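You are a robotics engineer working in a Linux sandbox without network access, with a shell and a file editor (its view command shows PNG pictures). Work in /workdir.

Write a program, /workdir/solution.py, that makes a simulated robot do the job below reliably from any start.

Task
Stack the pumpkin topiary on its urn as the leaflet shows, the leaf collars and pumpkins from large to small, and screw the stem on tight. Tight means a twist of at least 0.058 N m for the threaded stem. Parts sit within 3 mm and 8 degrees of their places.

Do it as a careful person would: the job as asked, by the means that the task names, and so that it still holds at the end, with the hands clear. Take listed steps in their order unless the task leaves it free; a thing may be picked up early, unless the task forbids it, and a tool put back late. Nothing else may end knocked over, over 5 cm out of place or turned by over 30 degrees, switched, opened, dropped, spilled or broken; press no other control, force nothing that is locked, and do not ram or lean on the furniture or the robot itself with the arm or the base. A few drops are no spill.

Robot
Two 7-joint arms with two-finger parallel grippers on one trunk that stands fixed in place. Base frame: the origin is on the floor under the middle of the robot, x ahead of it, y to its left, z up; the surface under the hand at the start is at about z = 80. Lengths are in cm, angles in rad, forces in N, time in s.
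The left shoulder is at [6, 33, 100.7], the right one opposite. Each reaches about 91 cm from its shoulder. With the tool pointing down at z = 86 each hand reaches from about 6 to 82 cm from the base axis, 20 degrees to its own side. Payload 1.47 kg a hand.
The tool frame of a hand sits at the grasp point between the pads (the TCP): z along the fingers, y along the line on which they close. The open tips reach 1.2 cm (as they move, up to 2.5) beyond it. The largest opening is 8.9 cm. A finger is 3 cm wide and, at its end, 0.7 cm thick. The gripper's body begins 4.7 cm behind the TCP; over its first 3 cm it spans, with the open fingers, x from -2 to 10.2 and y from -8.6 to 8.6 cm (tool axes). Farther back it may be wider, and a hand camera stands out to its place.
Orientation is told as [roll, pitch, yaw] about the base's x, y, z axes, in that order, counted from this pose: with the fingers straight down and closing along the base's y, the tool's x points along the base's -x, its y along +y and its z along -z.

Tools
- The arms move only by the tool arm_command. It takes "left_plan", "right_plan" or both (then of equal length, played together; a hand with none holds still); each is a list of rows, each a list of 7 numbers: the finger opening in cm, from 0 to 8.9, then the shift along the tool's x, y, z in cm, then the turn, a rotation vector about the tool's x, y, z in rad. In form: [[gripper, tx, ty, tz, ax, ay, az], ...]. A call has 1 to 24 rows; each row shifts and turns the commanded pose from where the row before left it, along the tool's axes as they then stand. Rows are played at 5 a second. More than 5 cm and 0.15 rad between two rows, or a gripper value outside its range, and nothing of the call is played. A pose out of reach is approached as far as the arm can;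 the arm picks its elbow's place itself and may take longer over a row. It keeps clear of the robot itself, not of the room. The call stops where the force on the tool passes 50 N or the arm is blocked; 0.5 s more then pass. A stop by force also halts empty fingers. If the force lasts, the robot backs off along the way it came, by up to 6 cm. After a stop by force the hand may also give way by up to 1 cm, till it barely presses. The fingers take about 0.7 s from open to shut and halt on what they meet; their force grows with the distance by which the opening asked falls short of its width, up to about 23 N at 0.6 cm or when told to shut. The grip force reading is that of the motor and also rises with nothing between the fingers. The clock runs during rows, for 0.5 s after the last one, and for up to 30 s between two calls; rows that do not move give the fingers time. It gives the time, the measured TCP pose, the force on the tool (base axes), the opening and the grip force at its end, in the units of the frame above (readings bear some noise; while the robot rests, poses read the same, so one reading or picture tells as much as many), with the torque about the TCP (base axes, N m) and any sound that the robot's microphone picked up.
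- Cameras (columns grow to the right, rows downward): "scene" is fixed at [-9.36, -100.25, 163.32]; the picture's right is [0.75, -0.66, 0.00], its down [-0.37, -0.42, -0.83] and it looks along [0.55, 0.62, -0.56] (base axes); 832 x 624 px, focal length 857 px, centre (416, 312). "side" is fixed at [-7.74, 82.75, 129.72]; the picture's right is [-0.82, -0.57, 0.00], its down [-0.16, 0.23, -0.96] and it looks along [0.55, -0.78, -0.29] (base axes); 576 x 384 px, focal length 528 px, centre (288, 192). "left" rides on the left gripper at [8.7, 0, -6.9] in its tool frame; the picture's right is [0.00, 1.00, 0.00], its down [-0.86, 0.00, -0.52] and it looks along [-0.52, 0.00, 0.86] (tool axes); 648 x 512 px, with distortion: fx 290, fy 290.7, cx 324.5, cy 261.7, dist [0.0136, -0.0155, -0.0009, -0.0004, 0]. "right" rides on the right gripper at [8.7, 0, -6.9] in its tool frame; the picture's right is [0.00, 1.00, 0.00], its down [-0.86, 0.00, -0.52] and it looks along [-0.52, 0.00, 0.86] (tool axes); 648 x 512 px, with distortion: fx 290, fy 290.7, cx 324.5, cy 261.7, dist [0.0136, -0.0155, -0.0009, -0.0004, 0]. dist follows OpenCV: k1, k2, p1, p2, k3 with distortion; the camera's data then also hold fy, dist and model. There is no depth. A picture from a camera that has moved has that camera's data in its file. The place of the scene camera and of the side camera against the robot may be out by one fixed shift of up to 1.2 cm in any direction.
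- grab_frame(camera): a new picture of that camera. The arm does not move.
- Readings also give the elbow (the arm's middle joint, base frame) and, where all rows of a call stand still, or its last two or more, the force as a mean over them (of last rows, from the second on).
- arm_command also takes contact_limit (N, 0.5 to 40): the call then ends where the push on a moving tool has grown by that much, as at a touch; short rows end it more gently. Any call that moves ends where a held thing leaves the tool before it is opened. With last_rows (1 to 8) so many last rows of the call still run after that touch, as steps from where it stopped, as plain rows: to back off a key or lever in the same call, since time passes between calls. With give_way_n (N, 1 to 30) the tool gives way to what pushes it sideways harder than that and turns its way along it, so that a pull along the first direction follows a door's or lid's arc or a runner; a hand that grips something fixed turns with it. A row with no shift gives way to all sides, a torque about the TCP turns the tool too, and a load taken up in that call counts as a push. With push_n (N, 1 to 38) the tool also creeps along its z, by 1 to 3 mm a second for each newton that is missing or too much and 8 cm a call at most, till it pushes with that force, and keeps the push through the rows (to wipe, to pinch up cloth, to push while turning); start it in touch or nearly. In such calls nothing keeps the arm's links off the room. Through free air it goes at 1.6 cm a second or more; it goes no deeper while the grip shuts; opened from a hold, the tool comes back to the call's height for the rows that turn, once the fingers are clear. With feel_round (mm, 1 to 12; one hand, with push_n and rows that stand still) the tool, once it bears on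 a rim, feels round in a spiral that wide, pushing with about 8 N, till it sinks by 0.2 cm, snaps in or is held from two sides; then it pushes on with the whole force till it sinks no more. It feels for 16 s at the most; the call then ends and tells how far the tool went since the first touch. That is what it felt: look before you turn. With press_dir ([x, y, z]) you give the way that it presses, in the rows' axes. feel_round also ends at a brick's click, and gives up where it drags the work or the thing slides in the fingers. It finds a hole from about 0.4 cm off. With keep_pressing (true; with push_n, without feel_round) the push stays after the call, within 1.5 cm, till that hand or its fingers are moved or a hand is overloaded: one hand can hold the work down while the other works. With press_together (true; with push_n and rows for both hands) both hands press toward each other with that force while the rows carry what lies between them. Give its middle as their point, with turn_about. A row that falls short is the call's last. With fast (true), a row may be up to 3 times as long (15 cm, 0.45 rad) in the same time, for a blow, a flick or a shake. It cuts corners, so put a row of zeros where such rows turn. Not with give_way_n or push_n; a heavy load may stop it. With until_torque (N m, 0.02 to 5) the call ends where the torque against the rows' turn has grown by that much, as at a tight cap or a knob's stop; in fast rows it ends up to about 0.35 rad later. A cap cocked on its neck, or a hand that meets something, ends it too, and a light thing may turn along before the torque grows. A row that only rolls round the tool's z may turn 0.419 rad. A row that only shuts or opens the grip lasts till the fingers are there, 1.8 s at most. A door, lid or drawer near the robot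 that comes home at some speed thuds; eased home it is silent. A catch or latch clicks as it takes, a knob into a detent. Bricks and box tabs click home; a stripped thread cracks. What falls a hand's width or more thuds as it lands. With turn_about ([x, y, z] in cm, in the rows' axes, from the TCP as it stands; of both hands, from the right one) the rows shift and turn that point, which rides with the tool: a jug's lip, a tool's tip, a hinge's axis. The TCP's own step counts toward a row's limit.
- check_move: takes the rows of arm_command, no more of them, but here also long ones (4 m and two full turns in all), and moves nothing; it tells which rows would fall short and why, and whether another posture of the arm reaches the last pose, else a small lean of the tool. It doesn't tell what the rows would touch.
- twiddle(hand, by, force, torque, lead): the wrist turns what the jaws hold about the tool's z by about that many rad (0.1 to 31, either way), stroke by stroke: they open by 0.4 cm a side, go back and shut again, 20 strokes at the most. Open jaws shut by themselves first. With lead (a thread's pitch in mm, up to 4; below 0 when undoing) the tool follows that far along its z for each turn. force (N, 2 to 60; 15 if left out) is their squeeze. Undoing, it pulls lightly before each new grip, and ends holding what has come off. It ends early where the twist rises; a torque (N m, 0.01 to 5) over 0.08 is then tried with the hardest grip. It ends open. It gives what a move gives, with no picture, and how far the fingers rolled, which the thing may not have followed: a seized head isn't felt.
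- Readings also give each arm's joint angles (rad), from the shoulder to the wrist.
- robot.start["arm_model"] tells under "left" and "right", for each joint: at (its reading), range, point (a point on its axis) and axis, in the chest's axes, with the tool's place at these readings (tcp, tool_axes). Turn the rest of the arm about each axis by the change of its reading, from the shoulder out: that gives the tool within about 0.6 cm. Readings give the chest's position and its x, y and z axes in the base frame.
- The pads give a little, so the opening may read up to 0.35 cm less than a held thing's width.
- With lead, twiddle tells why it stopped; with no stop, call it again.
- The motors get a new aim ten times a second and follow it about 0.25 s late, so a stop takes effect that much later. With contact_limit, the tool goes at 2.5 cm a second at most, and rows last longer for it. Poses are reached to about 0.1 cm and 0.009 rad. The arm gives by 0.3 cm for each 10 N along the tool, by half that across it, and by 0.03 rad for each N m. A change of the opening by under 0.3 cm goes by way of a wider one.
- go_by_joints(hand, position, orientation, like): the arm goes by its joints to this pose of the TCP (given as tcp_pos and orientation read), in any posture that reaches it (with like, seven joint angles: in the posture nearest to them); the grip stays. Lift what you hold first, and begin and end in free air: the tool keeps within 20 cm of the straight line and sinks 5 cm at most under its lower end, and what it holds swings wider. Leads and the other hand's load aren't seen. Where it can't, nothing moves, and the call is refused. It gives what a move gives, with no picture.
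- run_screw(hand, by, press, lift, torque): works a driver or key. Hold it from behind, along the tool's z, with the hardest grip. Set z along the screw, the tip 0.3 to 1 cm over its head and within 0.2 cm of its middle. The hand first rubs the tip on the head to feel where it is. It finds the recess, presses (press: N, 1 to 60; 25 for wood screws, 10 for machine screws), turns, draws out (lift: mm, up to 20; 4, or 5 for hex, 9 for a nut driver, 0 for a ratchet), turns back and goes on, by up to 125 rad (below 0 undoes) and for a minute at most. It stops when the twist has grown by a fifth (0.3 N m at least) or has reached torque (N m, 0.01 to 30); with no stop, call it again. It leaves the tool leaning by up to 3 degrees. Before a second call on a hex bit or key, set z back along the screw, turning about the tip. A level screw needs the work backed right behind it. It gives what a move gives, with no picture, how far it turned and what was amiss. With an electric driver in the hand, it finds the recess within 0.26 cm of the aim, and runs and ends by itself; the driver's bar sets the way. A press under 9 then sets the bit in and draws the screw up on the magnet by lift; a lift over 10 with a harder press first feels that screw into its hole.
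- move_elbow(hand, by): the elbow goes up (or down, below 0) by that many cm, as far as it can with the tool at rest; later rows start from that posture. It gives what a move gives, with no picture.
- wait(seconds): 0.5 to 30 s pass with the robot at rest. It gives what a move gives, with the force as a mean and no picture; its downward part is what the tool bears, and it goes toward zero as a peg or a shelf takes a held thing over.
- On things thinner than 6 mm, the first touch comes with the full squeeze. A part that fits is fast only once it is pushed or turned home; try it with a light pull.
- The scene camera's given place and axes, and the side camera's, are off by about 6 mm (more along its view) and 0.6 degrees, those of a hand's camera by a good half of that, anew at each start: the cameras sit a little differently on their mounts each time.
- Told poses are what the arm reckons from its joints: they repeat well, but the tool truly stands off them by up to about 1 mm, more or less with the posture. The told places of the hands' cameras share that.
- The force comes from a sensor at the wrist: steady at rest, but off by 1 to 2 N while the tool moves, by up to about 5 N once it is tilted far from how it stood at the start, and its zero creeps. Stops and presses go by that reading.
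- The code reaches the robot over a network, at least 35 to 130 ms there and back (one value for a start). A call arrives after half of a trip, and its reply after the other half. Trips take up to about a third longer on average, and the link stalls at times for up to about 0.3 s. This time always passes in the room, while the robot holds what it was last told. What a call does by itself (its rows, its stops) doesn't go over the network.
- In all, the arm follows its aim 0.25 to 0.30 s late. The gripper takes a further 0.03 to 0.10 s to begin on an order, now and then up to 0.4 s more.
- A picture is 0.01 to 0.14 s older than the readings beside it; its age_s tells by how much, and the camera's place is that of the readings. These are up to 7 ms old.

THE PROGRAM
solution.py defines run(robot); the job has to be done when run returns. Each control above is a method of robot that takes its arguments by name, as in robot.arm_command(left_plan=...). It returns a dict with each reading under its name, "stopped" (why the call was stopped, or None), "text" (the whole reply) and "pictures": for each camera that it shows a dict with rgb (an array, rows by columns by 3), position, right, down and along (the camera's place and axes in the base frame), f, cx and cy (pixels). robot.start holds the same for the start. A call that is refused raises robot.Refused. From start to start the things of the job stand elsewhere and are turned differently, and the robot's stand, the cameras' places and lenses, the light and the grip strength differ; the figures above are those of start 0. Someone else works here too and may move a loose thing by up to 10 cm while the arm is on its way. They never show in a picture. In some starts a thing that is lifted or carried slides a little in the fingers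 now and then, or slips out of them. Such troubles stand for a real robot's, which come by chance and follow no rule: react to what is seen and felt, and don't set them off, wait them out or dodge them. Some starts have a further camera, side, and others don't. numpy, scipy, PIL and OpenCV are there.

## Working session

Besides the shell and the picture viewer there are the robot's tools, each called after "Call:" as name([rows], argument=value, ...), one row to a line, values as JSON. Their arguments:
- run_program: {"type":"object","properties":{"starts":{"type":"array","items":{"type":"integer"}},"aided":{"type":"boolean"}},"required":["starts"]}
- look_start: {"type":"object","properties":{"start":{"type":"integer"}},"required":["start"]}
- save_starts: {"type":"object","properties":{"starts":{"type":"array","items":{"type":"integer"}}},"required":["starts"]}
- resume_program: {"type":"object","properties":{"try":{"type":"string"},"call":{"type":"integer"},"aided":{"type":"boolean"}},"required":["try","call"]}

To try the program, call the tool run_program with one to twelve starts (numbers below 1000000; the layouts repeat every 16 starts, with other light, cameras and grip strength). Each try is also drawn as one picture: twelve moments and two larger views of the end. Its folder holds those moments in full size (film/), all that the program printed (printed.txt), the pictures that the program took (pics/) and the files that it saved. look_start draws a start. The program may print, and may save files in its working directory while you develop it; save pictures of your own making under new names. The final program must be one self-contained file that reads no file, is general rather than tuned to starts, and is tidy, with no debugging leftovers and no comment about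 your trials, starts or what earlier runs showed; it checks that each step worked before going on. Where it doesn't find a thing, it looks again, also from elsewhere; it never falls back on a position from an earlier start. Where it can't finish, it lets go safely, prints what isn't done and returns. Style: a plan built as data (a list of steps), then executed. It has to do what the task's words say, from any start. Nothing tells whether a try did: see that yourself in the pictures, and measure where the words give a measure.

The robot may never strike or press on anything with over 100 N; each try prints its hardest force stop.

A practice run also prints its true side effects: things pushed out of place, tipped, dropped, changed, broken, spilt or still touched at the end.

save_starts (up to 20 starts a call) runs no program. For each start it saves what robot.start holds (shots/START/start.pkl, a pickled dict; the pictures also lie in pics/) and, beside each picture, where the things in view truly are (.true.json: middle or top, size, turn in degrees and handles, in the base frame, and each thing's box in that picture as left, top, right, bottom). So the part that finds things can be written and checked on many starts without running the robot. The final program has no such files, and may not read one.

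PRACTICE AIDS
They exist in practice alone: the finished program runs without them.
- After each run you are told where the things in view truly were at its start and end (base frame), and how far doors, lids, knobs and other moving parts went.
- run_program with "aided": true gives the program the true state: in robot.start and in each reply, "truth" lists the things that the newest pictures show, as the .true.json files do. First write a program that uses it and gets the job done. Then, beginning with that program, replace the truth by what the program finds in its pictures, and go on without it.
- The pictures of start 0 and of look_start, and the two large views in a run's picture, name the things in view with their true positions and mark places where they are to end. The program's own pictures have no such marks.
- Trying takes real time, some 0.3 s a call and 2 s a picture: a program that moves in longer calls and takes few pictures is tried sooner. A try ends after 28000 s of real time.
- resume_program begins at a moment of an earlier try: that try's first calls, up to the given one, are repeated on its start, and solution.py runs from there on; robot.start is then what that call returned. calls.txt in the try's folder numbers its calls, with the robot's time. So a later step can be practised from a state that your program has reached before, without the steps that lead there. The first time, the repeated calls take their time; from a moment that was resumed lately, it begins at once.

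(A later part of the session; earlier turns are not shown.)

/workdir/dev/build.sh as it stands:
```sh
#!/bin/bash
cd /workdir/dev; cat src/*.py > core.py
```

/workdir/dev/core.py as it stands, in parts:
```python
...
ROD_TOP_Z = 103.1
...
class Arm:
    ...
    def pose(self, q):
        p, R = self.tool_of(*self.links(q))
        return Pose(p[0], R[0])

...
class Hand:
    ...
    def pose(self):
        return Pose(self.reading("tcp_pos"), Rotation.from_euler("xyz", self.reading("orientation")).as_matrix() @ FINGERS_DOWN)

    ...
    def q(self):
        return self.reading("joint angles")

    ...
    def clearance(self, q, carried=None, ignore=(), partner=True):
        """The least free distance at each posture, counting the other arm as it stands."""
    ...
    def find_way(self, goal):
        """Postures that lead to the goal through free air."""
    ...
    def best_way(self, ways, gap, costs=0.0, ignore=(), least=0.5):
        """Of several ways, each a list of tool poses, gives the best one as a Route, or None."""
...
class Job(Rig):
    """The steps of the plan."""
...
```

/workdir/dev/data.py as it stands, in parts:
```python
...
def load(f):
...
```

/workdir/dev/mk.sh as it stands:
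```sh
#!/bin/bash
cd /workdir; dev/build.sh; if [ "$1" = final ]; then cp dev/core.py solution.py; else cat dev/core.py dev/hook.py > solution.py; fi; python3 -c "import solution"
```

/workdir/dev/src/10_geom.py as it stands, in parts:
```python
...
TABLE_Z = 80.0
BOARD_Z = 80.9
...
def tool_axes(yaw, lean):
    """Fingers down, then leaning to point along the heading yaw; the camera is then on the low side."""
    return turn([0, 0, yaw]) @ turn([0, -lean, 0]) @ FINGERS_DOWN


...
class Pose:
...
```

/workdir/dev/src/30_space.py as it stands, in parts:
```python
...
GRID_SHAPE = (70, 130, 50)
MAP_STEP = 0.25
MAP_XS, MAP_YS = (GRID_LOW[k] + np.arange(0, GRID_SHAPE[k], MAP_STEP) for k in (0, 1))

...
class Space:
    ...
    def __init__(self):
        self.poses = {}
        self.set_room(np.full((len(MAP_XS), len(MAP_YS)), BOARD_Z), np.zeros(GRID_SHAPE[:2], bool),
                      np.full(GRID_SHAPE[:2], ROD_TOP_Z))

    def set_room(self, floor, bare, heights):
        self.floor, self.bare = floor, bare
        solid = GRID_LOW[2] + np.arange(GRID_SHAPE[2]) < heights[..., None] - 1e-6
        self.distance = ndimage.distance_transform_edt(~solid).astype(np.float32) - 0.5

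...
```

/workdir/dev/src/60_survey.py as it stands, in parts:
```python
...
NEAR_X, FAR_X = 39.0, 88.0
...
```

```bash
cd /workdir && cat dev/src/60_survey.py dev/src/70_fit.py
```

```text
# ---------------------------------------------------------------- finding things from above

def ring_mean(image, inner, outer):
    """At each cell of a map, the mean over a ring round it."""
    reach = np.arange(-int(outer / MAP_STEP), int(outer / MAP_STEP) + 1) * MAP_STEP
    apart = np.hypot(reach[:, None], reach)
    kernel = ((apart >= inner) & (apart <= outer)).astype(np.float32)
    return cv2.filter2D(image, -1, kernel / kernel.sum(), borderType=cv2.BORDER_REPLICATE)


class Overlay:
    """Views laid over each other on a level plane; the steeper a view, the more it counts."""

    def __init__(self, views, z):
        places = grid_points(MAP_XS, MAP_YS, z)
        self.views, self.z = views, z
        self.pixels = [view.project(places).astype(np.float32) for view in views]
        self.weights = np.array([view.sees(places) * unit(view.camera.p - places)[..., 2] ** 6 for view in views], np.float32)

    def layers(self, image_of):
        return np.array([cv2.remap(image_of(view), pixels, None, cv2.INTER_LINEAR) for view, pixels in zip(self.views, self.pixels)])

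    def mean(self, layers):
        return (layers * self.weights).sum(0) / (self.weights.sum(0) + 0.003)

    def share(self, *colours):
        return self.mean(self.layers(lambda view: view.share(*colours)))

    def darkness(self, core, inner, outer):
        """How much darker a spot is than the ring round it."""
        light = self.layers(lambda view: view.tones[..., 0])
        return self.mean(np.array([np.clip(ring_mean(one, inner, outer) - ring_mean(one, 0, core), -1, 1) for one in light]))


def likeness(overlay, part):
    """A map of how much each place looks like the middle of this part, from 0 to about 1."""
    own, ground = overlay.share(part.colour), overlay.share(*GROUND)
    if part.kind == "urn":
        return ring_mean(own, 0, 4.2) * (1 - ring_mean(own, 4.4, 5.5))
    if part.kind == "collar":
        hub = ring_mean(overlay.share("twine"), 0.5, 1.3) + 0.3 * np.clip(overlay.darkness(0.3, 0.6, 1.1), 0, 1)
        return np.sqrt(np.maximum(hub * ring_mean(own, 1.7, 0.7 * part.radius), 0))
    if part.kind == "pumpkin":
        around = ring_mean(ground + overlay.share("brown", "orange", "red"), 1.4 * part.radius, 2.2 * part.radius)
        return ring_mean(own, 0.3, 0.9 * part.radius) * (1 - ring_mean(own, 1.2 * part.radius, 1.7 * part.radius)) * around
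    dark = np.clip(overlay.darkness(0.7, 1.5, 2.5) / 0.5, 0, 1)
    return ring_mean(own, 0, 0.8) * (0.4 + 0.6 * dark) * ring_mean(ground, 2.0, 4.5)


def spot(views, parts, count=3):
    """For each part, the places that look most like it as (likeness, place), the best first."""
    heights = {"urn": (MOSS_Z,), "collar": (81.5, 82.3), "pumpkin": (82.3, 83.4), "stem": (81.5, 82.3, 83.4)}
    overlays = {z: Overlay(views, z) for z in {z for part in parts for z in heights[part.kind]}}
    found = {}
    for part in parts:
        zs = heights[part.kind]
        scores = np.array([likeness(overlays[z], part) for z in zs])
        found[part] = []
        for _ in range(count):
            k, i, j = np.unravel_index(scores.argmax(), scores.shape)
            found[part].append((float(scores[k, i, j]), np.array([MAP_XS[i], MAP_YS[j], zs[k]])))
            scores[:, np.hypot(MAP_XS[:, None] - MAP_XS[i], MAP_YS - MAP_YS[j]) < part.radius + 2] = 0
    return found


LEAFLET_RISE = 1.75
CLUTTER_HEIGHT = 15.0
TALLEST = 28.0
NEAR_X, FAR_X = 39.0, 88.0


def map_room(views, places):
    """Maps of the height of the floor, of where it is bare, and of how high things on it may stand.
    Whatever is neither ground nor one of the job's things, at their places, is taken to be in the way."""
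    cells = grid_points(MAP_XS[::4], MAP_YS[::4], TABLE_Z)
    overlay = Overlay(views, TABLE_Z + 0.4)
    ground, wood, paper = (cv2.blur(overlay.share(*colours), (5, 5))[::4, ::4]
                           for colours in (GROUND + ("brown",), ("wood", "brown", "board"), ("paper",)))
    loose = np.any([norm((cells - place)[..., :2]) < 1.3 * part.radius + 1.5 for part, place in places.items()], 0)

    def tidied(mask, speck, hole):
        mask = cv2.morphologyEx(mask.astype(np.uint8), cv2.MORPH_OPEN, np.ones((speck, speck)))
        return cv2.morphologyEx(mask, cv2.MORPH_CLOSE, np.ones((hole, hole))) > 0

    taken = tidied((ground < 0.55) & ~loose & (cells[..., 0] > NEAR_X), 3, 7)
    leaflet = ndimage.binary_opening(tidied(taken & (paper > 0.5), 3, 11), np.ones((1, 21)))
    heights = np.where(ndimage.binary_dilation(taken), CLUTTER_HEIGHT, 0.0)
    depth = np.cumsum(ndimage.binary_dilation(leaflet) & taken, 0)
    on_slope = ndimage.binary_dilation(leaflet, iterations=3) & (heights > 0)
    heights[on_slope] = np.minimum(1 + LEAFLET_RISE * ndimage.maximum_filter(depth, (1, 5)), TALLEST)[on_slope]
    heights[cells[..., 0] > FAR_X] = TALLEST
    floor = np.full((len(MAP_XS), len(MAP_YS)), TABLE_Z)
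    tan = tidied(Overlay(views, BOARD_Z).share("board") > 0.4, 5, 5)
    for contour in cv2.findContours(tan.astype(np.uint8), cv2.RETR_EXTERNAL, cv2.CHAIN_APPROX_SIMPLE)[0]:
        if cv2.contourArea(contour) * MAP_STEP ** 2 > 60:
            middle, size, angle = cv2.minAreaRect(contour)
            cv2.fillConvexPoly(floor, np.int32(np.rint(cv2.boxPoints((middle, np.add(size, 1), angle)))), BOARD_Z)
    bare = ((floor[::4, ::4] > TABLE_Z) | (wood > 0.45) | loose) & (heights == 0)
    return floor, bare, TABLE_Z + heights


# ---------------------------------------------------------------- measuring things from close by

def profile_of(part):
    """(radius, height) along the side of a pumpkin or of the stem, from the bottom up."""
    if part.kind == "stem":
        return np.array([(0.8, -1.7), (0.98, -1.69), (0.95, -1.45), (0.8, -0.9), (0.72, -0.2), (0.7, 0.6), (0.75, 1.3),
                         (0.78, 1.69), (0.6, 1.7)])
    angles = np.linspace(-1.75, 1.75, 19)
    return np.stack([part.radius * (0.42 + 0.55 * np.cos(angles)), part.height / 2 * np.sin(angles)], -1)


def silhouette(part):
    """A trace that gives the points where a camera's sight grazes the part, and the normals there."""
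    profile, outward = profile_of(part), circle(1, count=36)[1]
    slope = unit(unit(np.diff(profile, axis=0, prepend=profile[:1])) + unit(np.diff(profile, axis=0, append=profile[-1:])))
    mesh = np.stack([profile[:, :1, None] * outward + profile[:, 1:, None] * UP,
                     slope[:, 1:, None] * outward - slope[:, :1, None] * UP], 2)

    def trace(eye):
        facing = ((eye - mesh[:, :, 0]) * mesh[:, :, 1]).sum(-1)
        grazed = []
        for a, b, at, to in ((facing[:-1], facing[1:], mesh[:-1], mesh[1:]),
                             (facing, np.roll(facing, 1, 1), mesh, np.roll(mesh, 1, 1))):
            turns = a * b < 0
            grazed.append(at[turns] + (a / (a - b + 1e-12))[turns, None, None] * (to - at)[turns])
        return np.concatenate(grazed).transpose(1, 0, 2)
    return trace


def rim(radius, z):
    """A trace of a circle on a top face, which shows only from above."""
    points, outward = circle(radius, z, max(20, int(12 * radius)))
    return lambda eye: (points, outward) if unit(eye - z * UP)[2] > 0.4 else (points[:0], outward[:0])


def traced(view, pose, trace):
    """The trace's points that the camera sees, their pixels, and the outward directions in the picture."""
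    points, normals = trace(pose.inverse().apply(view.camera.p))
    seen = view.sees(pose.apply(points))
    pixels = view.project(pose.apply(points[seen]))
    return points[seen], pixels, unit(view.project(pose.apply(points[seen] + 0.01 * normals[seen])) - pixels)


def colour_edge(*colours):
    """An edge is scored from the pixels just inside and just outside it; this one by where these colours end."""
    def score(view, inner, outer):
        image = view.share(*colours)
        return sample(image, inner) - sample(image, outer)
    return score


def hole_edge(view, inner, outer):
    return np.tanh((sample(view.tones, outer) - sample(view.tones, inner))[..., 0] / 0.6)


def body_edge(*colours):
    """Any step in tone, and more so where these colours end."""
    def score(view, inner, outer):
        contrast = norm((sample(view.tones, outer) - sample(view.tones, inner)) / (0.5, 0.09, 0.15))
        return 0.6 * np.tanh(contrast) + 0.4 * colour_edge(*colours)(view, inner, outer)
    return score


def search(views, pose, shifts, outlines, width):
    """The mean edge score of the outlines, each a trace and its edge, for each shift of the pose."""
    total, count = np.zeros(len(shifts)), 0
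    for view in views:
        for trace, edge in outlines:
            points, _, outward = traced(view, pose, trace)
            pixels = view.project(pose.apply(points) + shifts[:, None])
            total += edge(view, pixels - width * outward, pixels + width * outward).sum(1)
            count += len(points)
    return total / max(count, 1)


def settle(views, pose, outlines, stiffness, reaches=(6, 4, 3, 2)):
    """Fits the pose to the edges near its outlines. Stiffness holds back shifts along x, y, z and tilts.
    Gives the pose and, for each outline, the share of it that lies on an edge."""
    first = pose
    for reach in reaches:
        offsets, marks = np.arange(-reach - 0.5, reach + 0.6, 0.5), []
        for kind, (trace, edge) in enumerate(outlines):
            for view in views:
                points, pixels, outward = traced(view, pose, trace)
                along = pixels[:, None] + offsets[:, None] * outward[:, None]
                found, strength = peak_places(edge(view, along - 1.5 * outward[:, None], along + 1.5 * outward[:, None]), offsets)
                marks.append((view, points, outward, pixels + found[:, None] * outward, np.clip(2.5 * strength - 0.25, 0, 1), kind))

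        def moved(step):
            return Pose(pose.p + step[:3], pose.R @ turn([*step[3:5], 0]))

        def misses(step, weighted=True):
            now = moved(step)
            return [(((view.project(now.apply(points)) - targets) * outward).sum(1) + step[5 + kind]) * (weight if weighted else 1)
                    for view, points, outward, targets, weight, kind in marks]

        def costs(step):
            now = moved(step)
            drift = np.concatenate([now.p - first.p, turn_vector(first.R.T @ now.R)[:2]]) * np.array(stiffness)[[0, 1, 2, 3, 3]]
            return np.concatenate([m / (1 + (m / reach * 2) ** 2) ** 0.35 for m in misses(step)] + [drift, 2 * step[5:]])
        step = least_squares(costs, np.zeros(5 + len(outlines)), max_nfev=8).x
        on_edge = [(np.abs(miss) < 2) * mark[4] for miss, mark in zip(misses(step, False), marks)]
        pose = moved(step)
    shares = [np.concatenate(on_edge[k * len(views):(k + 1) * len(views)]) for k in range(len(outlines))]
    return pose, [share.sum() / max(len(share), 15) for share in shares]


def hole_darkness(views, middles, axes):
    """How plainly a hole shows at each of these places, each with its axis."""
    total = np.zeros(len(middles))
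    side = unit(np.cross(axes, (0.8, 0.6, 0.01)))
    ring = np.einsum("ka,nab->nkb", circle(HOLE_RADIUS, count=12)[0][:, :2], np.stack([side, np.cross(axes, side)], 1))
    for view in views:
        inner, outer = (view.project(middles[:, None] + size * ring) for size in (0.55, 1.5))
        facing = (unit(view.camera.p - middles) * axes).sum(-1)
        total += np.sort(hole_edge(view, inner, outer), 1)[:, 1:7].mean(1) * (facing > 0.3) * view.sees(middles)
    return total / len(views)


def measure_urn(views, place):
    outlines = [(rim(MOSS_RADIUS, 0), colour_edge("moss"))]
    pose, shifts = Pose(np.array([*place[:2], MOSS_Z]), np.eye(3)), lattice(2, 0.25, [0])
    pose = pose.shifted(shifts[search(views, pose, shifts, outlines, 3).argmax()])
    pose, (share,) = settle(views, pose, outlines, (0, 0, 5, 1000))
    return Pose(np.array([*pose.p[:2], MOSS_Z]), np.eye(3)), share


def measure_collar(views, part, place):
    tops = np.array([*place[:2], 0]) + lattice(1.35, 0.15, np.arange(81.4, 83.1, 0.25))
    top = tops[hole_darkness(views, tops, np.tile(UP, (len(tops), 1))).argmax()]
    outlines = [(rim(HOLE_RADIUS, 0), hole_edge), (rim(HUB_RADIUS - 0.1, 0), colour_edge("twine"))]
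    pose, (share, _) = settle(views, Pose(top, np.eye(3)), outlines, (0, 0, 0, 1000), (3, 2))

    leaves = np.vstack([circle(r, -LEAF_DEPTH, int(14 * r))[0] for r in np.arange(1.8, part.radius + 0.2, 0.22)])
    images = [cv2.GaussianBlur(np.dstack([view.share(part.colour), view.unblocked * (1 - view.share("twine"))]), (0, 0), 1.5)
              for view in views]
    best = np.zeros(3)
    for reach, step in ((0.42, 0.06), (0.06, 0.015)):
        tries = best + lattice(reach, step, np.arange(-1, 2) * step * 2)
        points = pose.p + (leaves - tries[:, None, 2:] * UP) @ turn(tries * (1, 1, 0)).transpose(0, 2, 1)
        leaf, seen = np.moveaxis([sample(image, view.project(points)) for view, image in zip(views, images)], -1, 0)
        seen = seen ** 4
        mean = (leaf * seen).sum(0) / (seen.sum(0) + 1e-3)
        best = tries[((seen * (leaf - mean) ** 2).sum((0, 2)) / (seen * (leaf - mean.mean()) ** 2 + 1e-6).sum((0, 2))).argmin()]
    return Pose(pose.p, turn(best * (1, 1, 0))).backed(part.height / 2), share * min(1, 3 * mean.mean())


def measure_pumpkin(views, part, place):
    body = (silhouette(part), body_edge(*LOOK_ALIKE.get(part.colour, (part.colour,))))
    pose, shifts = Pose(np.array([*place[:2], TABLE_Z + part.height / 2]), np.eye(3)), lattice(1.5, 0.3, [0, 0.45, 0.9])
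    pose = pose.shifted(shifts[search(views, pose, shifts, [body], 6).argmax()])
    pose, (share,) = settle(views, pose, [body], (0, 0, 0, 30), (8, 5))
    depth = 0.82 * part.height / 2
    axes = np.vstack([circle(math.sin(tilt), math.cos(tilt), int(1 + 120 * math.sin(tilt)))[0] for tilt in np.arange(0, 1.3, 0.05)])
    darkness = hole_darkness(views, pose.p + depth * axes, axes)
    if darkness.max() > 0.3:
        pose = Pose(pose.p, frame_along(axes[darkness.argmax()]))
        pose, (share, _) = settle(views, pose, [body, (rim(HOLE_RADIUS, depth), hole_edge)], (0, 0, 0, 0), (4, 3, 3))
        return pose, share
    fits = [settle(views, Pose(pose.p, frame_along(axis)), [body], (0, 0, 0, 3)) for axis in circle(0.92, 0.39, 6)[0]]
    pose, (share,) = max(fits, key=lambda fit: fit[1])
    return Pose(pose.p, frame_along(pose.axis * np.sign(pose.axis[2]))), share


def measure_stem(views, place):
    stem_edge = body_edge(*LOOK_ALIKE["bark"])
    body = (silhouette(STEM), stem_edge)
    standing = [(Pose(np.array([*place[:2], TABLE_Z + 1.7]), np.eye(3)), [body, (rim(0.78, 1.7), stem_edge)], 15)]
    lying = [(Pose(np.array([*place[:2], TABLE_Z + 0.9]), frame_along(axis)), [body], 10) for axis in circle(1, -0.06, 16)[0]]
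    shifts, tries = lattice(1.8, 0.2, [0, BOARD_Z - TABLE_Z]), []
    for pose, outlines, stiffness in standing + lying:
        scores = search(views, pose, shifts, outlines, 3)
        tries.append((scores.max(), pose.shifted(shifts[scores.argmax()]), outlines, stiffness))
    tries = tries[:1] + sorted(tries[1:], key=lambda one: -one[0])[:4]
    fits = [settle(views, pose, outlines, (0, 0, 10, stiffness), (4, 3, 2)) for _, pose, outlines, stiffness in tries]
    pose, shares = max(fits, key=lambda fit: fit[1][0])
    return pose, shares[0]


def measure(views, part, place):
    """The pose of a part's middle, with z along its hole, and how well that fits the pictures, from 0 to 1."""
    if part.kind == "urn":
        return measure_urn(views, place)
    if part.kind == "stem":
        return measure_stem(views, place)
    return (measure_collar if part.kind == "collar" else measure_pumpkin)(views, part, place)
```

```bash
cd /workdir && cat dev/src/75_grip.py dev/src/80_job.py dev/hook.py
```

```text
# ---------------------------------------------------------------- ways to take and put a part

YAWS = np.arange(24) * np.pi / 12
BACK_OFF = 6.0
# Leans of the tool against the part's axis. With the camera on the low side, the rod passes the gripper's body.
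THREADING_LEANS = {"collar": (0.66, 0.55, 0.3), "pumpkin": (0.66, 0.55, 0.3), "stem": (0.0,)}
MOVING_LEANS = {"collar": (0.0, 0.35, -0.35, 0.6, -0.6), "pumpkin": (0.0, 0.35, -0.35, 0.65, -0.65, -0.95),
                "stem": (0.0, 0.35, -0.35, -0.8, -0.95, -1.1)}


@dataclass
class Grasp:
    """A lean, the route to take the part with it, and the route to put it where it is to go."""
    lean: float
    take: Route
    put: Route

    @property
    def cost(self):
        return self.take.cost + self.put.cost


def opening_for(part):
    return part.grip_width + 2.2


def tool_at(part, pose, yaw, lean):
    """The tool's pose that holds a part by its axis, as deep as the finger tips may go."""
    sine, cosine = math.sin(lean), math.cos(lean)
    height, offset, lowest = {"collar": (0.3, 1.5 * sine, -0.4), "pumpkin": (0.0, 0.6 * sine, 0.4 - part.height / 2),
                              "stem": (0.7, 0.0, -0.6) if abs(lean) < 0.5 else (0.9, -0.9 * sine, -1.35)}[part.kind]
    bite = min(1.3, (height - lowest - FINGER_HALF_WIDTH * abs(sine) + offset * sine) / cosine)
    axes = tool_axes(yaw, lean)
    return pose @ Pose(height * UP - axes @ (offset, 0, tip_reach(part.grip_width) - bite), axes)


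def finger_room(space, part, tool):
    """How free the fingers are round a part and on their way to it; below zero they would touch something."""
    corners = [(x, side * (gap / 2 + y), tip_reach(gap)) for gap in (part.grip_width, opening_for(part))
               for x in (-FINGER_HALF_WIDTH, FINGER_HALF_WIDTH) for side in (-1, 1) for y in (0, 0.7)]
    corners, balls = tool.apply(corners), gripper_balls(opening_for(part))[0]
    if (corners[:, 2] - space.floor_at(corners)).min() < 0.05:
        return -1.0
    return space.gaps(tool.apply(balls[:, :3]), balls[:, 3], (part,), floor=False).min() - 0.15


def table_route(hand, part, poses, lean):
    """The best route down to a part at one of these poses on the table and away again, or None."""
    space, ways, costs = hand.rig.space, [], []
    for pose, yaw in ((pose, yaw) for pose in poses for yaw in YAWS):
        tool = tool_at(part, pose, yaw, lean)
        room = finger_room(space, part, tool)
        if room > 0 and tool.axis[2] < -0.35:
            away = tool.shifted(UP).backed(BACK_OFF)
            load = np.vstack([balls_of(part, pose.shifted(UP + share * (away.p - tool.p - UP))) for share in (0.3, 0.6, 1)])
            squeeze = -min(space.gaps(load[:, :3], load[:, 3], (part,), floor=False).min() - 0.3, 0)
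            ways.append([away, tool.backed(2), tool])
            costs.append(1 / min(room + 0.3, 2) + 4 * squeeze + 0.4 * abs(lean) + 3 * abs(tool.R[2, 1]))
    return hand.best_way(ways, opening_for(part), costs, (part,), least=0.3)


def seat_of(part, urn):
    """The pose of a part in the finished topiary."""
    below = sum(other.height for other in STACK[:STACK.index(part)])
    return urn.shifted((below + part.height / 2) * UP)


def over_rod(part, urn, gap):
    return urn.shifted((ROD_TOP_Z - MOSS_Z + gap + part.height / 2) * UP)


def rod_route(hand, part, lean):
    """The best route that brings a part over the rod, down to its seat and the empty hand away, or None."""
    urn, ways = hand.rig.space.poses[URN], []
    for yaw in YAWS:
        over, seat = (tool_at(part, pose, yaw, lean) for pose in (over_rod(part, urn, 2.5), seat_of(part, urn)))
        ways.append([over.shifted(UP - 6 * lean * heading(yaw)), over, seat, seat.backed(BACK_OFF + 1)])
    return hand.best_way(ways, opening_for(part), 0.0, (part,), least=0.5)


def threading_grasp(hands, part, pose):
    options = []
    for hand, lean in ((hand, lean) for hand in hands for lean in THREADING_LEANS[part.kind]):
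        put = rod_route(hand, part, lean)
        take = put and table_route(hand, part, [pose], lean)
        options.append(take and Grasp(lean, take, put))
    return cheapest(options)


def setting_route(hand, part, lean):
    """The best route that stands a part upright on a free spot from which it can be threaded, or None."""
    space = hand.rig.space
    return table_route(hand, part, space.free_spots(part, np.array([48, 18 * hand.side - 8, TABLE_Z]), 3), lean)


def moving_grasp(hands, part, pose):
    takes = [(lean, table_route(hand, part, [pose], lean)) for hand in hands for lean in MOVING_LEANS[part.kind]]
    options = []
    for lean, take in sorted((one for one in takes if one[1]), key=lambda one: one[1].cost):
        if not options or take.cost < cheapest(options).cost - 2.5:
            put = setting_route(take.hand, part, lean)
            options += [Grasp(lean, take, put)] if put else []
    return cheapest(options)


def looking_route(hand, part, place):
    """The best route to three views of a place from above, or None."""
    ways, costs = [], []
    near, spread = (29.0, 7.0) if part is URN else (15.5, 5.0)
    for distance, lean in ((near, -0.2), (near + 2, -0.55), (near, 0.1), (near, 0.4), (near + 7, -0.2), (near + 7, 0.3)):
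        for yaw in YAWS[::2]:
            slant = max(0, lean + 0.15)
            middle = place + distance * (math.cos(slant) * UP - math.sin(slant) * heading(yaw))
            eyes = np.array([middle + spread * heading(yaw + angle) for angle in (np.pi, 1.05, -1.05)])
            sights = place + np.linspace(0.1, 1, 12)[:, None, None] * (eyes - place)
            hidden = (hand.rig.space.gaps(sights, 0.7 * part.radius, (part,), floor=False) < 0).any(0).sum()
            ways.append([tool_for_camera(eye, tool_axes(yaw, lean)) for eye in eyes])
            costs.append(1.2 * abs(lean + 0.2) + 0.25 * (distance - near) + 1.0 * hidden * (part is not URN))
    return hand.best_way(ways, WIDE_OPEN, costs, least=1.5)


# ---------------------------------------------------------------- the job

SURVEY_Z = 112.0
SURVEY_STOPS = {"right": ((50, -48, 0.3), (62, -40, 0.2), (50, -28, 0.1), (62, -18, 0.0), (50, -8, 0.0)),
                "left": ((50, 22, -0.6), (62, 12, -0.5), (50, 4, -0.3), (68, -2, -0.3))}
LEAST_LIKENESS = {"urn": 0.4, "collar": 0.35, "pumpkin": 0.35, "stem": 0.14}
LEAST_FIT = {"urn": 0.3, "collar": 0.6, "pumpkin": 0.35, "stem": 0.58}
UPRIGHT = 0.09
TIGHT = 0.11
ATTEMPTS = 8


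class Job(Rig):
    """The steps of the plan."""

    def __init__(self, robot):
        super().__init__(robot)
        self.stacked = []
        self.random = np.random.default_rng(0)

    @property
    def loose(self):
        return [part for part in (URN, *STACK) if part not in self.stacked and all(hand.part != part for hand in self.hands.values())]

    @property
    def free_hands(self):
        return [hand for hand in self.hands.values() if hand.part is None]

    def take_over(self, route):
        """Clears the other arm away and goes to the beginning of a route."""
        route.hand.other.park()
        route.hand.enter(route)

    def views_along(self, hand, stops, spread):
        """Pictures from high above the stops, each (x, y, yaw), scattered by this spread."""
        hand.other.park()
        hand.grip(WIDE_OPEN)
        views = []
        for stop in stops:
            x, y, yaw = stop + self.random.uniform(-1, 1, 3) * (spread, spread, spread / 15)
            turns = np.array([0, -0.3, 0.3, -0.6, 0.6])
            ways = [[Pose(np.array([x, y, SURVEY_Z]), tool_axes(yaw + by, 0))] for by in turns]
            route = hand.best_way(ways, WIDE_OPEN, 2 * np.abs(turns))
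            if route:
                hand.enter(route)
                views.append(hand.look())
        return views

    def calibrate(self, hand, views):
        """Learns where the hand's camera sits and how it shows colours. Gives the views with that applied."""
        for attempt in range(4):
            hand.mount = find_mount(views) or find_mount(views[-2:])
            hand.board_tone = find_board_tone(views)
            if hand.mount and hand.board_tone is not None:
                return [View(view.picture, hand.mount, hand.board_tone) for view in views]
            views = views + self.views_along(hand, [(56, -8 + 10 * hand.side, -0.4 * hand.side)] * 2, 6)
        raise Trouble(f"the {hand.name} camera could not be calibrated")

    def overview(self, spread):
        views = []
        for hand in self.free_hands:
            taken = self.views_along(hand, SURVEY_STOPS[hand.name], spread)
            views += taken if hand.mount else self.calibrate(hand, taken)
        return views

    def notice(self, views, parts):
        """Notes where these things show in the views, if not where they were thought to be. Gives those that show."""
        seen = []
        for part, ((score, place), *_) in spot(views, parts, 1).items():
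            if score > LEAST_LIKENESS[part.kind]:
                seen.append(part)
                if part not in self.space.poses or norm((self.space.poses[part].p - place)[:2]) > 1.5:
                    self.space.poses[part] = Pose(place, np.eye(3))
        return seen

    def survey(self):
        """Finds the urn, the parts and whatever is in the way."""
        views = []
        for attempt in range(3):
            views += self.overview(4 * attempt)
            missing = set(self.loose) - set(self.notice(views, self.loose))
            if not missing:
                self.space.set_room(*map_room(views, {part: pose.p for part, pose in self.space.poses.items()}))
                return
        raise Trouble("not found: " + ", ".join(sorted(part.name for part in missing)))

    def inspect(self, part, place):
        """Measures a thing from close by. Gives its pose or None, and the views."""
        route = cheapest(looking_route(hand, part, place) for hand in self.free_hands)
        if route is None:
            return None, []
        hand = route.hand
        hand.grip(WIDE_OPEN)
        self.take_over(route)
        views = [hand.look()]
        for pose in route.poses[1:]:
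            hand.go(pose)
            views.append(hand.look())
        pose, fit = measure(views, part, place)
        return (pose if fit > LEAST_FIT[part.kind] else None), views

    def locate(self, part):
        """Measures a thing where it was last seen; if it isn't there, searches near by and then all over."""
        places = [self.space.poses[part].p] if part in self.space.poses else []
        for attempt in range(4):
            looks = 0
            while places and looks < 4:
                pose, views = self.inspect(part, places.pop(0))
                looks += 1
                if pose:
                    self.space.poses[part] = pose
                    return pose
                if views:
                    score, place = spot(views, [part], 1)[part][0]
                    if score > LEAST_LIKENESS[part.kind] and looks % 2:
                        self.space.poses[part] = Pose(place, np.eye(3))
                        places.insert(0, place)
            self.space.poses.pop(part, None)
            views = self.overview(3 * attempt)
            self.notice(views, self.loose)
            places = [place for score, place in spot(views, [part])[part] if score > 0.6 * LEAST_LIKENESS[part.kind]]
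        raise Trouble(f"the {part.name} was not found")

    def check_grip(self, hand):
        if abs(hand.gap - hand.part.grip_width) > 0.5:
            raise Trouble(f"the {hand.part.name} is not in the fingers")

    def take(self, part, route):
        hand, (away, near, at) = route.hand, route.poses
        pose = self.space.poses[part]
        hand.grip(opening_for(part))
        self.take_over(route)
        if presence(hand.look(), part, pose) < 0.25:
            raise Trouble(f"the {part.name} is no longer there")
        hand.go(near, shift=1.0, contact_limit=6)
        if hand.move(at, shift=0.4, contact_limit=5) and norm(hand.pose.p - at.p) > 0.35:
            raise Trouble(f"the fingers met something at the {part.name}")
        hand.grip(0)
        hand.part, hand.held = part, hand.pose.inverse() @ pose
        hand.held.p[1] = (at.inverse() @ pose).p[1]
        self.check_grip(hand)
        del self.space.poses[part]
        hand.go(at.shifted(UP), shift=0.5)
        hand.go(away, shift=2.0)
        self.check_grip(hand)

    def let_go(self, hand, away):
        self.space.poses[hand.part] = hand.pose @ hand.held
        hand.grip(opening_for(hand.part) - 0.6)
        hand.part = None
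        hand.go(away, shift=2.0)

    def set_down(self, route):
        hand, (away, near, at) = route.hand, route.poses
        self.take_over(route)
        self.check_grip(hand)
        if not hand.move(at.shifted(0.7 * UP), shift=1.0, contact_limit=5):
            hand.move(at.shifted(-0.5 * UP), shift=0.15, contact_limit=3)
        self.let_go(hand, away)

    def thread(self, route):
        """Brings the held part onto the tip of the rod."""
        hand, part = route.hand, route.hand.part
        self.take_over(route)
        self.check_grip(hand)
        view = hand.look()
        urn, axes = self.space.poses[URN], route.poses[1].R

        def tool_for(pose):
            return Pose(pose.p - axes @ hand.held.p, axes)
        hand.go(tool_for(over_rod(part, urn, 2.5)))
        hand.go(tool_for(over_rod(part, urn, 0.7)), shift=1.0)
        if hand.move(tool_for(over_rod(part, urn, -1.5)), shift=0.2, contact_limit=3):
            self.check_grip(hand)
            hand.play([[0, 0, 0, 0, 0, 0, 0]] * 3, push_n=3, feel_round=5, press_dir=(axes.T @ -UP).tolist())
        self.check_grip(hand)

    def slide_down(self, hand):
        part, urn = hand.part, self.space.poses[URN]
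        seat = seat_of(part, urn)

        def above():
            return (hand.pose @ hand.held).p[2] - seat.p[2]
        if above() > over_rod(part, urn, -0.9).p[2] - seat.p[2]:
            raise Trouble(f"the {part.name} did not go onto the rod")
        if above() > 1.0:
            hand.move(hand.pose.shifted((0.8 - above()) * UP), shift=1.0, contact_limit=8)
        hand.move(hand.pose.shifted((-0.6 - above()) * UP), shift=0.3, contact_limit=4)
        self.let_go(hand, hand.pose.backed(BACK_OFF))
        self.space.poses[part] = seat

    def tighten(self, hand):
        for _ in range(4):
            reply = self.call("twiddle", hand=hand.name, by=25, force=15, torque=TIGHT, lead=1.0)
            if reply["stopped"]:
                break
        hand.asked_gap = hand.gap
        self.let_go(hand, hand.pose.backed(BACK_OFF))

    def recover(self):
        """After trouble: frees the hands, and stands what they still hold on the table."""
        for hand in self.hands.values():
            if hand.part and abs(hand.gap - hand.part.grip_width) > 0.5:
                self.space.poses.setdefault(hand.part, Pose(np.array([*hand.pose.p[:2], TABLE_Z + 2]), np.eye(3)))
                hand.part = None
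            if hand.part:
                hand.move(hand.pose.shifted(3 * UP), contact_limit=10)
                lean = angle_between(hand.held.axis, -UP) * np.sign(-hand.held.axis[0])
                route = setting_route(hand, hand.part, lean)
                if route is None:
                    raise Trouble(f"no free spot for the {hand.part.name}")
                self.set_down(route)
            elif hand.pose.p[2] < SURVEY_Z - 3:
                hand.grip(max(hand.gap + 1, hand.asked_gap))
                hand.move(hand.pose.backed(4), shift=1.0, contact_limit=10)

    def fit_on(self, part):
        """Puts a part on the rod; one that lies badly for that is first stood on a free spot."""
        for _ in range(ATTEMPTS):
            try:
                pose = self.locate(part)
                hands = list(self.hands.values())
                grasp = angle_between(pose.axis, UP) < UPRIGHT and threading_grasp(hands, part, stood_up(part, pose))
                if not grasp:
                    grasp = moving_grasp(hands, part, with_level_y(pose))
                    if grasp is None:
                        raise Trouble(f"no way to take the {part.name}")
                    self.take(part, grasp.take)
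                    self.set_down(grasp.put)
                    continue
                self.space.poses[part] = stood_up(part, pose)
                self.take(part, grasp.take)
                self.thread(rod_route(grasp.put.hand, part, grasp.lean))
                (self.tighten if part is STEM else self.slide_down)(grasp.put.hand)
                self.stacked.append(part)
                return
            except Trouble as trouble:
                print(f"Trouble with the {part.name}: {trouble}")
                self.recover()
        raise Trouble(f"the {part.name} could not be fitted")

    def withdraw(self):
        for hand in self.hands.values():
            hand.park()


def stood_up(part, pose):
    return Pose(pose.p + (pose.axis - UP) * 0.45 * part.height, np.eye(3))


def with_level_y(pose):
    return Pose(pose.p, turn([0, 0, math.atan2(pose.axis[1], pose.axis[0])]) @ turn([0, angle_between(UP, pose.axis), 0]))


def presence(view, part, pose):
    """The share of the part's own colour where the part should show."""
    points = pose.apply(circle(0.8, 0.3)[0] if part.kind == "collar" else circle(0.5 * part.radius)[0])
    colours = ("twine", "brown", "orange") if part.kind == "collar" else LOOK_ALIKE.get(part.colour, (part.colour,))
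    return float(sample(view.share(*colours), view.project(points)).mean())


PLAN = [
    ("find the things", Job.survey),
    ("measure the urn", Job.locate, URN),
    *((f"stack the {part.name}", Job.fit_on, part) for part in STACK[:-1]),
    ("screw the stem on tight", Job.fit_on, STEM),
    ("take the hands away", Job.withdraw),
]


def run(robot):
    job = Job(robot)
    for number, (_, step, *arguments) in enumerate(PLAN):
        try:
            step(job, *arguments)
        except Trouble as trouble:
            print(f"Stopped: {trouble}. Not done: " + "; ".join(title for title, *_ in PLAN[number:]))
            return
    print("The topiary is stacked and its stem is tight.")


# ======== development hooks (not in the final program)
import pickle as _pk, time as _tm, sys as _sys
np.set_printoptions(precision=2, suppress=True, linewidth=200)
_SHORT = {URN: 'urn', LARGE_COLLAR: 'cL', LARGE_PUMPKIN: 'pL', MIDDLE_COLLAR: 'cM', MIDDLE_PUMPKIN: 'pM', SMALL_COLLAR: 'cS', SMALL_PUMPKIN: 'pS', STEM: 'stem'}
_T, _LOG, _STACK, _N = {}, [], [], [0]
def _tname(t):
    if t['name'] == 'leaf collar': return {8.4: 'cL', 6.8: 'cM', 5.7: 'cS'}[t['size'][0]]
    return {'large topiary pumpkin': 'pL', 'middle-sized topiary pumpkin': 'pM', 'small topiary pumpkin': 'pS', 'threaded stem': 'stem', 'topiary urn': 'urn'}.get(t['name'])
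class _Spy:
    def __init__(s, r): s.r = r; s.start = r.start; s.Refused = r.Refused; s.t = 0; s.see(r.start)
    def see(s, d):
        for t in d.get('truth') or []:
            if _tname(t):
                n = _tname(t); _T[n] = t
    def __getattr__(s, k):
        def f(**a):
            _N[0] += 1; d = getattr(s.r, k)(**a); s.see(d); s.t = d.get('time', s.t)
            if k != 'grab_frame' and (d.get('stopped') or k == 'twiddle' or 'feel_round' in a or 'sound' in d['text'] or 'thud' in d['text']):
                h = a.get('hand') or ('left' if 'left_plan' in a else 'right')
                ex = [l for l in d['text'].split('\n') if l and not l.startswith(('left_', 'right_', 'time', 'chest', 'stopped'))]
                print(f'    #{_N[0]} {_STACK[-1] if _STACK else ""} {k} {"FEEL" if "feel_round" in a else ""} stop={str(d["stopped"])[:70]} z={d[h+"_tcp_pos"][2]:.2f} F={np.array(d[h+"_force"])} gap={d[h+"_finger_gap"]}', str(ex)[:260])
            return d
        return f
_look = Hand.look
def _look2(s):
    v = _look(s); p = dict(v.picture)
    _LOG.append(dict(tag='/'.join(_STACK), n=_N[0], cam=s.name, pic=p, T=dict(_T), gap=s.gap, mount=s.mount and (s.mount.p, s.mount.R), tone=s.board_tone,
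                     part=s.part and _SHORT[s.part], held=s.part and (s.held.p.copy(), s.held.R), poses={_SHORT[k]: (x.p, x.R) for k, x in s.rig.space.poses.items()}))
    if s.part and _T:
        t = _T[_SHORT[s.part]]; d = np.array(t['centre']) - (v.tool @ s.held).p
        print(f'    #{_N[0]} HELD {_SHORT[s.part]} true-thought {d} in tool {v.tool.R.T @ d} tilt {t["tilt"]} gap {s.gap}; urn true-thought {np.array(_T["urn"]["centre"][:2]) - s.rig.space.poses[URN].p[:2]}')
    return v
Hand.look = _look2
def _wrap(name):
    f = getattr(Job, name)
    def g(s, *a, **k):
        _STACK.append(name + ''.join(' ' + _SHORT[x] for x in a if isinstance(x, Part)))
        try: return f(s, *a, **k)
        finally: _STACK.pop()
    setattr(Job, name, g)
for _n in [n for n, f in vars(Job).items() if callable(f) and not n.startswith('_') and n not in ('check_grip', 'take_over')]: _wrap(_n)
PLAN = [(t, getattr(Job, f.__name__), *a) for t, f, *a in PLAN]
_measure = measure
def measure(views, part, place):
    pose, fit = _measure(views, part, place); t = _T.get(_SHORT[part])
    print(f'  #{_N[0]} measured {_SHORT[part]} {pose.p} tilt {np.degrees(angle_between(pose.axis, UP)):.0f} fit {fit:.2f}', f'| err {pose.p - t["centre"]} tilt {t["tilt"]}' if t else '')
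    return pose, fit
def _show(name):
    f = globals()[name]
    def g(*a):
        t0 = _tm.process_time(); r = f(*a)
        print(f'  {name}', r and f'{r.take.hand.name} lean {r.lean} cost {r.take.cost:.1f}+{r.put.cost:.1f} to {r.put.poses[2].p}' if isinstance(r, Grasp) or not r else '', f'{_tm.process_time() - t0:.1f}s'); return r
    globals()[name] = g
_show('threading_grasp'); _show('moving_grasp')
_presence = presence
def presence(*a):
    r = _presence(*a); print(f'    #{_N[0]} presence {_SHORT[a[1]]} {r:.2f}'); return r
_run = run
def run(robot):
    spy = _Spy(robot)
    try: _run(spy)
    finally:
        print('sim time', spy.t, 'calls', _N[0], 'pics', len(_LOG), 'cpu %.0f' % _tm.process_time())
        for e in _LOG: e['pic']['rgb'] = cv2.imencode('.png', e['pic']['rgb'])[1]
        _pk.dump(_LOG, open('log.pkl', 'wb'))
```

```bash
cd /workdir && python3 - <<'E'
import re
p='dev/src/30_space.py'; s=open(p).read()
s=s.replace("""        self.set_room(np.full((len(MAP_XS), len(MAP_YS)), BOARD_Z), np.zeros(GRID_SHAPE[:2], bool),
                      np.full(GRID_SHAPE[:2], ROD_TOP_Z))
""","""        unknown = np.broadcast_to(MAP_XS[::4, None] > NEAR_X, GRID_SHAPE[:2])
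        self.set_room(np.full((len(MAP_XS), len(MAP_YS)), BOARD_Z), np.zeros(GRID_SHAPE[:2], bool),
                      np.where(unknown, ROD_TOP_Z, TABLE_Z))
""")
s=s.replace("MAP_STEP = 0.25\n","NEAR_X, FAR_X = 39.0, 88.0\nMAP_STEP = 0.25\n")
open(p,'w').write(s)
p='dev/src/60_survey.py'; s=open(p).read()
s=s.replace("NEAR_X, FAR_X = 39.0, 88.0\n","")
open(p,'w').write(s)
E
dev/mk.sh; ls shots | head -30; cat > dev/t_park.py <<'E'
import sys,pickle; sys.path.insert(0,'dev')
import numpy as np, core as C
np.set_printoptions(precision=2,suppress=True)
class R:
    class Refused(Exception): pass
for st in sys.argv[1:]:
    r=R(); r.start=pickle.load(open(f'shots/{st}/start.pkl','rb'))
    j=C.Job(r)
    for h in j.hands.values():
        places = [[C.Pose(np.array([x, h.side * y, z]), C.tool_axes(h.side * yaw, 0))] for x, y, z in ((30, 44, 114), (26, 52, 116)) for yaw in (-0.9, -0.45, 0.45, 0.9)]
        rt=h.best_way(places,h.gap)
        print(st,h.name,h.pose.p,h.clearance(h.q[None]),rt and (rt.cost,rt.posture,rt.choice), rt and len(h.find_way(rt.posture)))
E
python3 dev/t_park.py 0 1 2 3
```

```text
0
1
10
11
12
13
14
15
2
3
4
5
6
7
8
9
0 left [ 38.24   8.61 111.79] [6.5] (1.267348734802187, array([-0.01, -0.71, -0.24,  2.12, -0.16,  1.71, -2.46]), 3) 1
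0 right [ 35.33 -16.91 111.82] [6.5] (1.2516854327918763, array([-0.01, -0.71, -0.24,  2.12, -0.16,  1.71, -2.46]), 3) 1
1 left [ 35.88  15.77 111.49] [6.5] (1.2484525490126166, array([-0.01, -0.71, -0.24,  2.12, -0.16,  1.71, -2.46]), 3) 1
1 right [ 36.5  -14.22 115.34] [6.5] (1.261295036176642, array([-0.  , -0.71, -0.24,  2.12, -0.16,  1.71, -2.46]), 3) 1
2 left [ 37.44  11.64 111.27] [6.5] (1.2583034057649223, array([-0.01, -0.71, -0.24,  2.12, -0.16,  1.71, -2.46]), 3) 1
2 right [ 34.44 -18.65 113.83] [6.5] (1.251110889021716, array([-0.01, -0.71, -0.24,  2.12, -0.16,  1.71, -2.46]), 3) 1
3 left [ 38.66   6.41 112.35] [6.5] (1.2775056297430558, array([-0.01, -0.71, -0.24,  2.12, -0.16,  1.71, -2.46]), 3) 1
3 right [ 29.13 -65.72 107.41] [6.5] (1.1825628617706694, array([-0.43, -0.68, -0.  ,  2.13, -0.  ,  1.69,  2.26]), 1) 1
```

Call:
run_program(starts=[1], aided=true)

```text
start 1: the program ran to its end; ended at 536 s after 269 calls; force stops 0; side effects: none; picture: runs/010_start1/film.png
truly, at the start (base frame, cm): topiary urn middle [51.3, -15.2, 91.5], turned -156.0 degrees; leaf collar middle [56.9, -51.1, 81.7], turned 33.0 degrees; large topiary pumpkin middle [62.3, 10.8, 83.1], turned -72.0 degrees; leaf collar middle [64.0, -30.1, 81.7], turned -133.0 degrees; middle-sized topiary pumpkin middle [64.5, -0.2, 82.8], turned 70.0 degrees; leaf collar middle [50.6, -39.4, 81.7], turned 104.0 degrees; small topiary pumpkin middle [76.3, 9.2, 81.6], turned -101.0 degrees; threaded stem middle [54.2, -30.9, 82.6], turned 44.0 degrees; mini pumpkin middle [56.7, 28.0, 83.6], turned 118.0 degrees; topiary pumpkin board middle [61.1, 4.7, 80.4], turned -84.0 degrees; mini pumpkin middle [63.0, 29.5, 83.6], turned -5.0 degrees; wooden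 crate middle [60.0, 36.0, 85.5], turned 0.0 degrees; tall foam gourd middle [62.0, 36.7, 87.5], turned -76.0 degrees
truly, at the end (base frame, cm): topiary urn middle [51.4, -15.1, 91.5], turned -156.0 degrees; leaf collar middle [51.4, -15.1, 86.8], turned 80.0 degrees; large topiary pumpkin middle [51.3, -15.1, 89.8], turned -116.0 degrees; leaf collar middle [51.3, -15.1, 92.8], turned -102.0 degrees; middle-sized topiary pumpkin middle [51.3, -15.2, 95.5], turned 25.0 degrees; leaf collar middle [51.3, -15.2, 98.2], turned 134.0 degrees; small topiary pumpkin middle [51.3, -15.2, 100.6], turned -116.0 degrees; threaded stem middle [51.4, -15.1, 103.9], turned 47.0 degrees; wooden crate middle [60.0, 36.0, 85.5], turned 0.0 degrees; tall foam gourd middle [62.0, 36.7, 87.5], turned -76.0 degrees
truly, parts that move: middle bench drawer slides from 0 (shut) to 360 (open) mm: 0 at the start, 0 to 0 on the way, 0 at the end; right bench drawer slides from 0 (shut) to 360 (open) mm: 0 at the start, 0 to 0 on the way, 0 at the end; lantern door turns from 0 (shut) to 120 (open) degrees: 0 at the start, 0 to 0 on the way, 0 at the end
 HELD pM true-thought [ 0.03 -0.07 -0.02] in tool [-0.05 -0.01  0.07] tilt 1 gap 4.93; urn true-thought [-0.03 -0.09]
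    #178 slide_down arm_command  stop=stopped in row 5 (right hand): the force on the tool changed by as muc z=96.70 F=[ 0.2 -0.1 -0.1] gap=4.93 ["right joints allow a turn about the tool's z of: [4.189, -1.92]"]
  #189 measured cS [ 50.61 -39.35  81.64] tilt 1 fit 0.99 | err [ 0.01  0.05 -0.06] tilt 0
  threading_grasp right lean 0.3 cost 1.9+1.9 to [ 51.15 -15.06 100.62] 1.3s
    #192 presence cS 0.98
    #200 HELD cS true-thought [ 0.1  -0.05  0.07] in tool [-0.13  0.   -0.04] tilt 1 gap 2.55; urn true-thought [-0.03 -0.09]
    #205 slide_down arm_command  stop=stopped in row 5 (right hand): the force on the tool changed by as muc z=100.54 F=[-0.4  0.  -0.2] gap=2.55 ["right joints allow a turn about the tool's z of: [5.061, -1.047]"]
  #219 measured pS [76.35  9.33 81.61] tilt 2 fit 0.77 | err [0.05 0.13 0.01] tilt 0
  threading_grasp left lean 0.55 cost 2.5+1.5 to [ 51.49 -14.5  102.22] 1.1s
    #225 presence pS 0.96
    #233 HELD pS true-thought [-0.11 -0.08  0.1 ] in tool [ 0.02 -0.11 -0.13] tilt 0 gap 4.05; urn true-thought [-0.03 -0.09]
    #238 slide_down arm_command  stop=stopped in row 5 (left hand): the force on the tool changed by as much z=102.18 F=[-0.3  0.1  1. ] gap=4.05 ["left joints allow a turn about the tool's z of: [0.873, -6.109]"]
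  #248 measured stem [ 54.15 -30.95  82.64] tilt 0 fit 0.79 | err [-0.05 -0.05  0.04] tilt 0
  threading_grasp right lean 0.0 cost 1.7+1.3 to [ 51.33 -15.11 105.8 ] 0.3s
    #251 presence stem 0.97
    #259 HELD stem true-thought [ 0.03 -0.05  0.03] in tool [-0.05 -0.03 -0.03] tilt 0 gap 1.61; urn true-thought [-0.03 -0.09]
    #262 thread arm_command  stop=stopped in row 7 (right hand): the force on the tool changed by as muc z=106.37 F=[-0.3 -0.6  0.5] gap=1.61 ["right joints allow a turn about the tool's z of: [5.236, -0.698]"]
    #263 thread arm_command FEEL stop=None z=106.41 F=[-2.4 -0.8  2.8] gap=1.61 ["right joints allow a turn about the tool's z of: [5.236, -0.698]", 'the right tool went since the first touch: [0.46, 0.11, 0.03]']
    #264 tighten twiddle  stop=None z=106.12 F=[0.1 0.7 0. ] gap=2.44 ['fingers rolled: 20.595', 'strokes: 7']
    #265 tighten twiddle  stop=the twist at the wrist rose to the torque asked for z=105.80 F=[0.1 0.6 0.1] gap=2.44 ['fingers rolled: 16.598', 'strokes: 8']
The topiary is stacked and its stem is tight.
sim time 536.2 calls 269 pics 53 cpu 25
```

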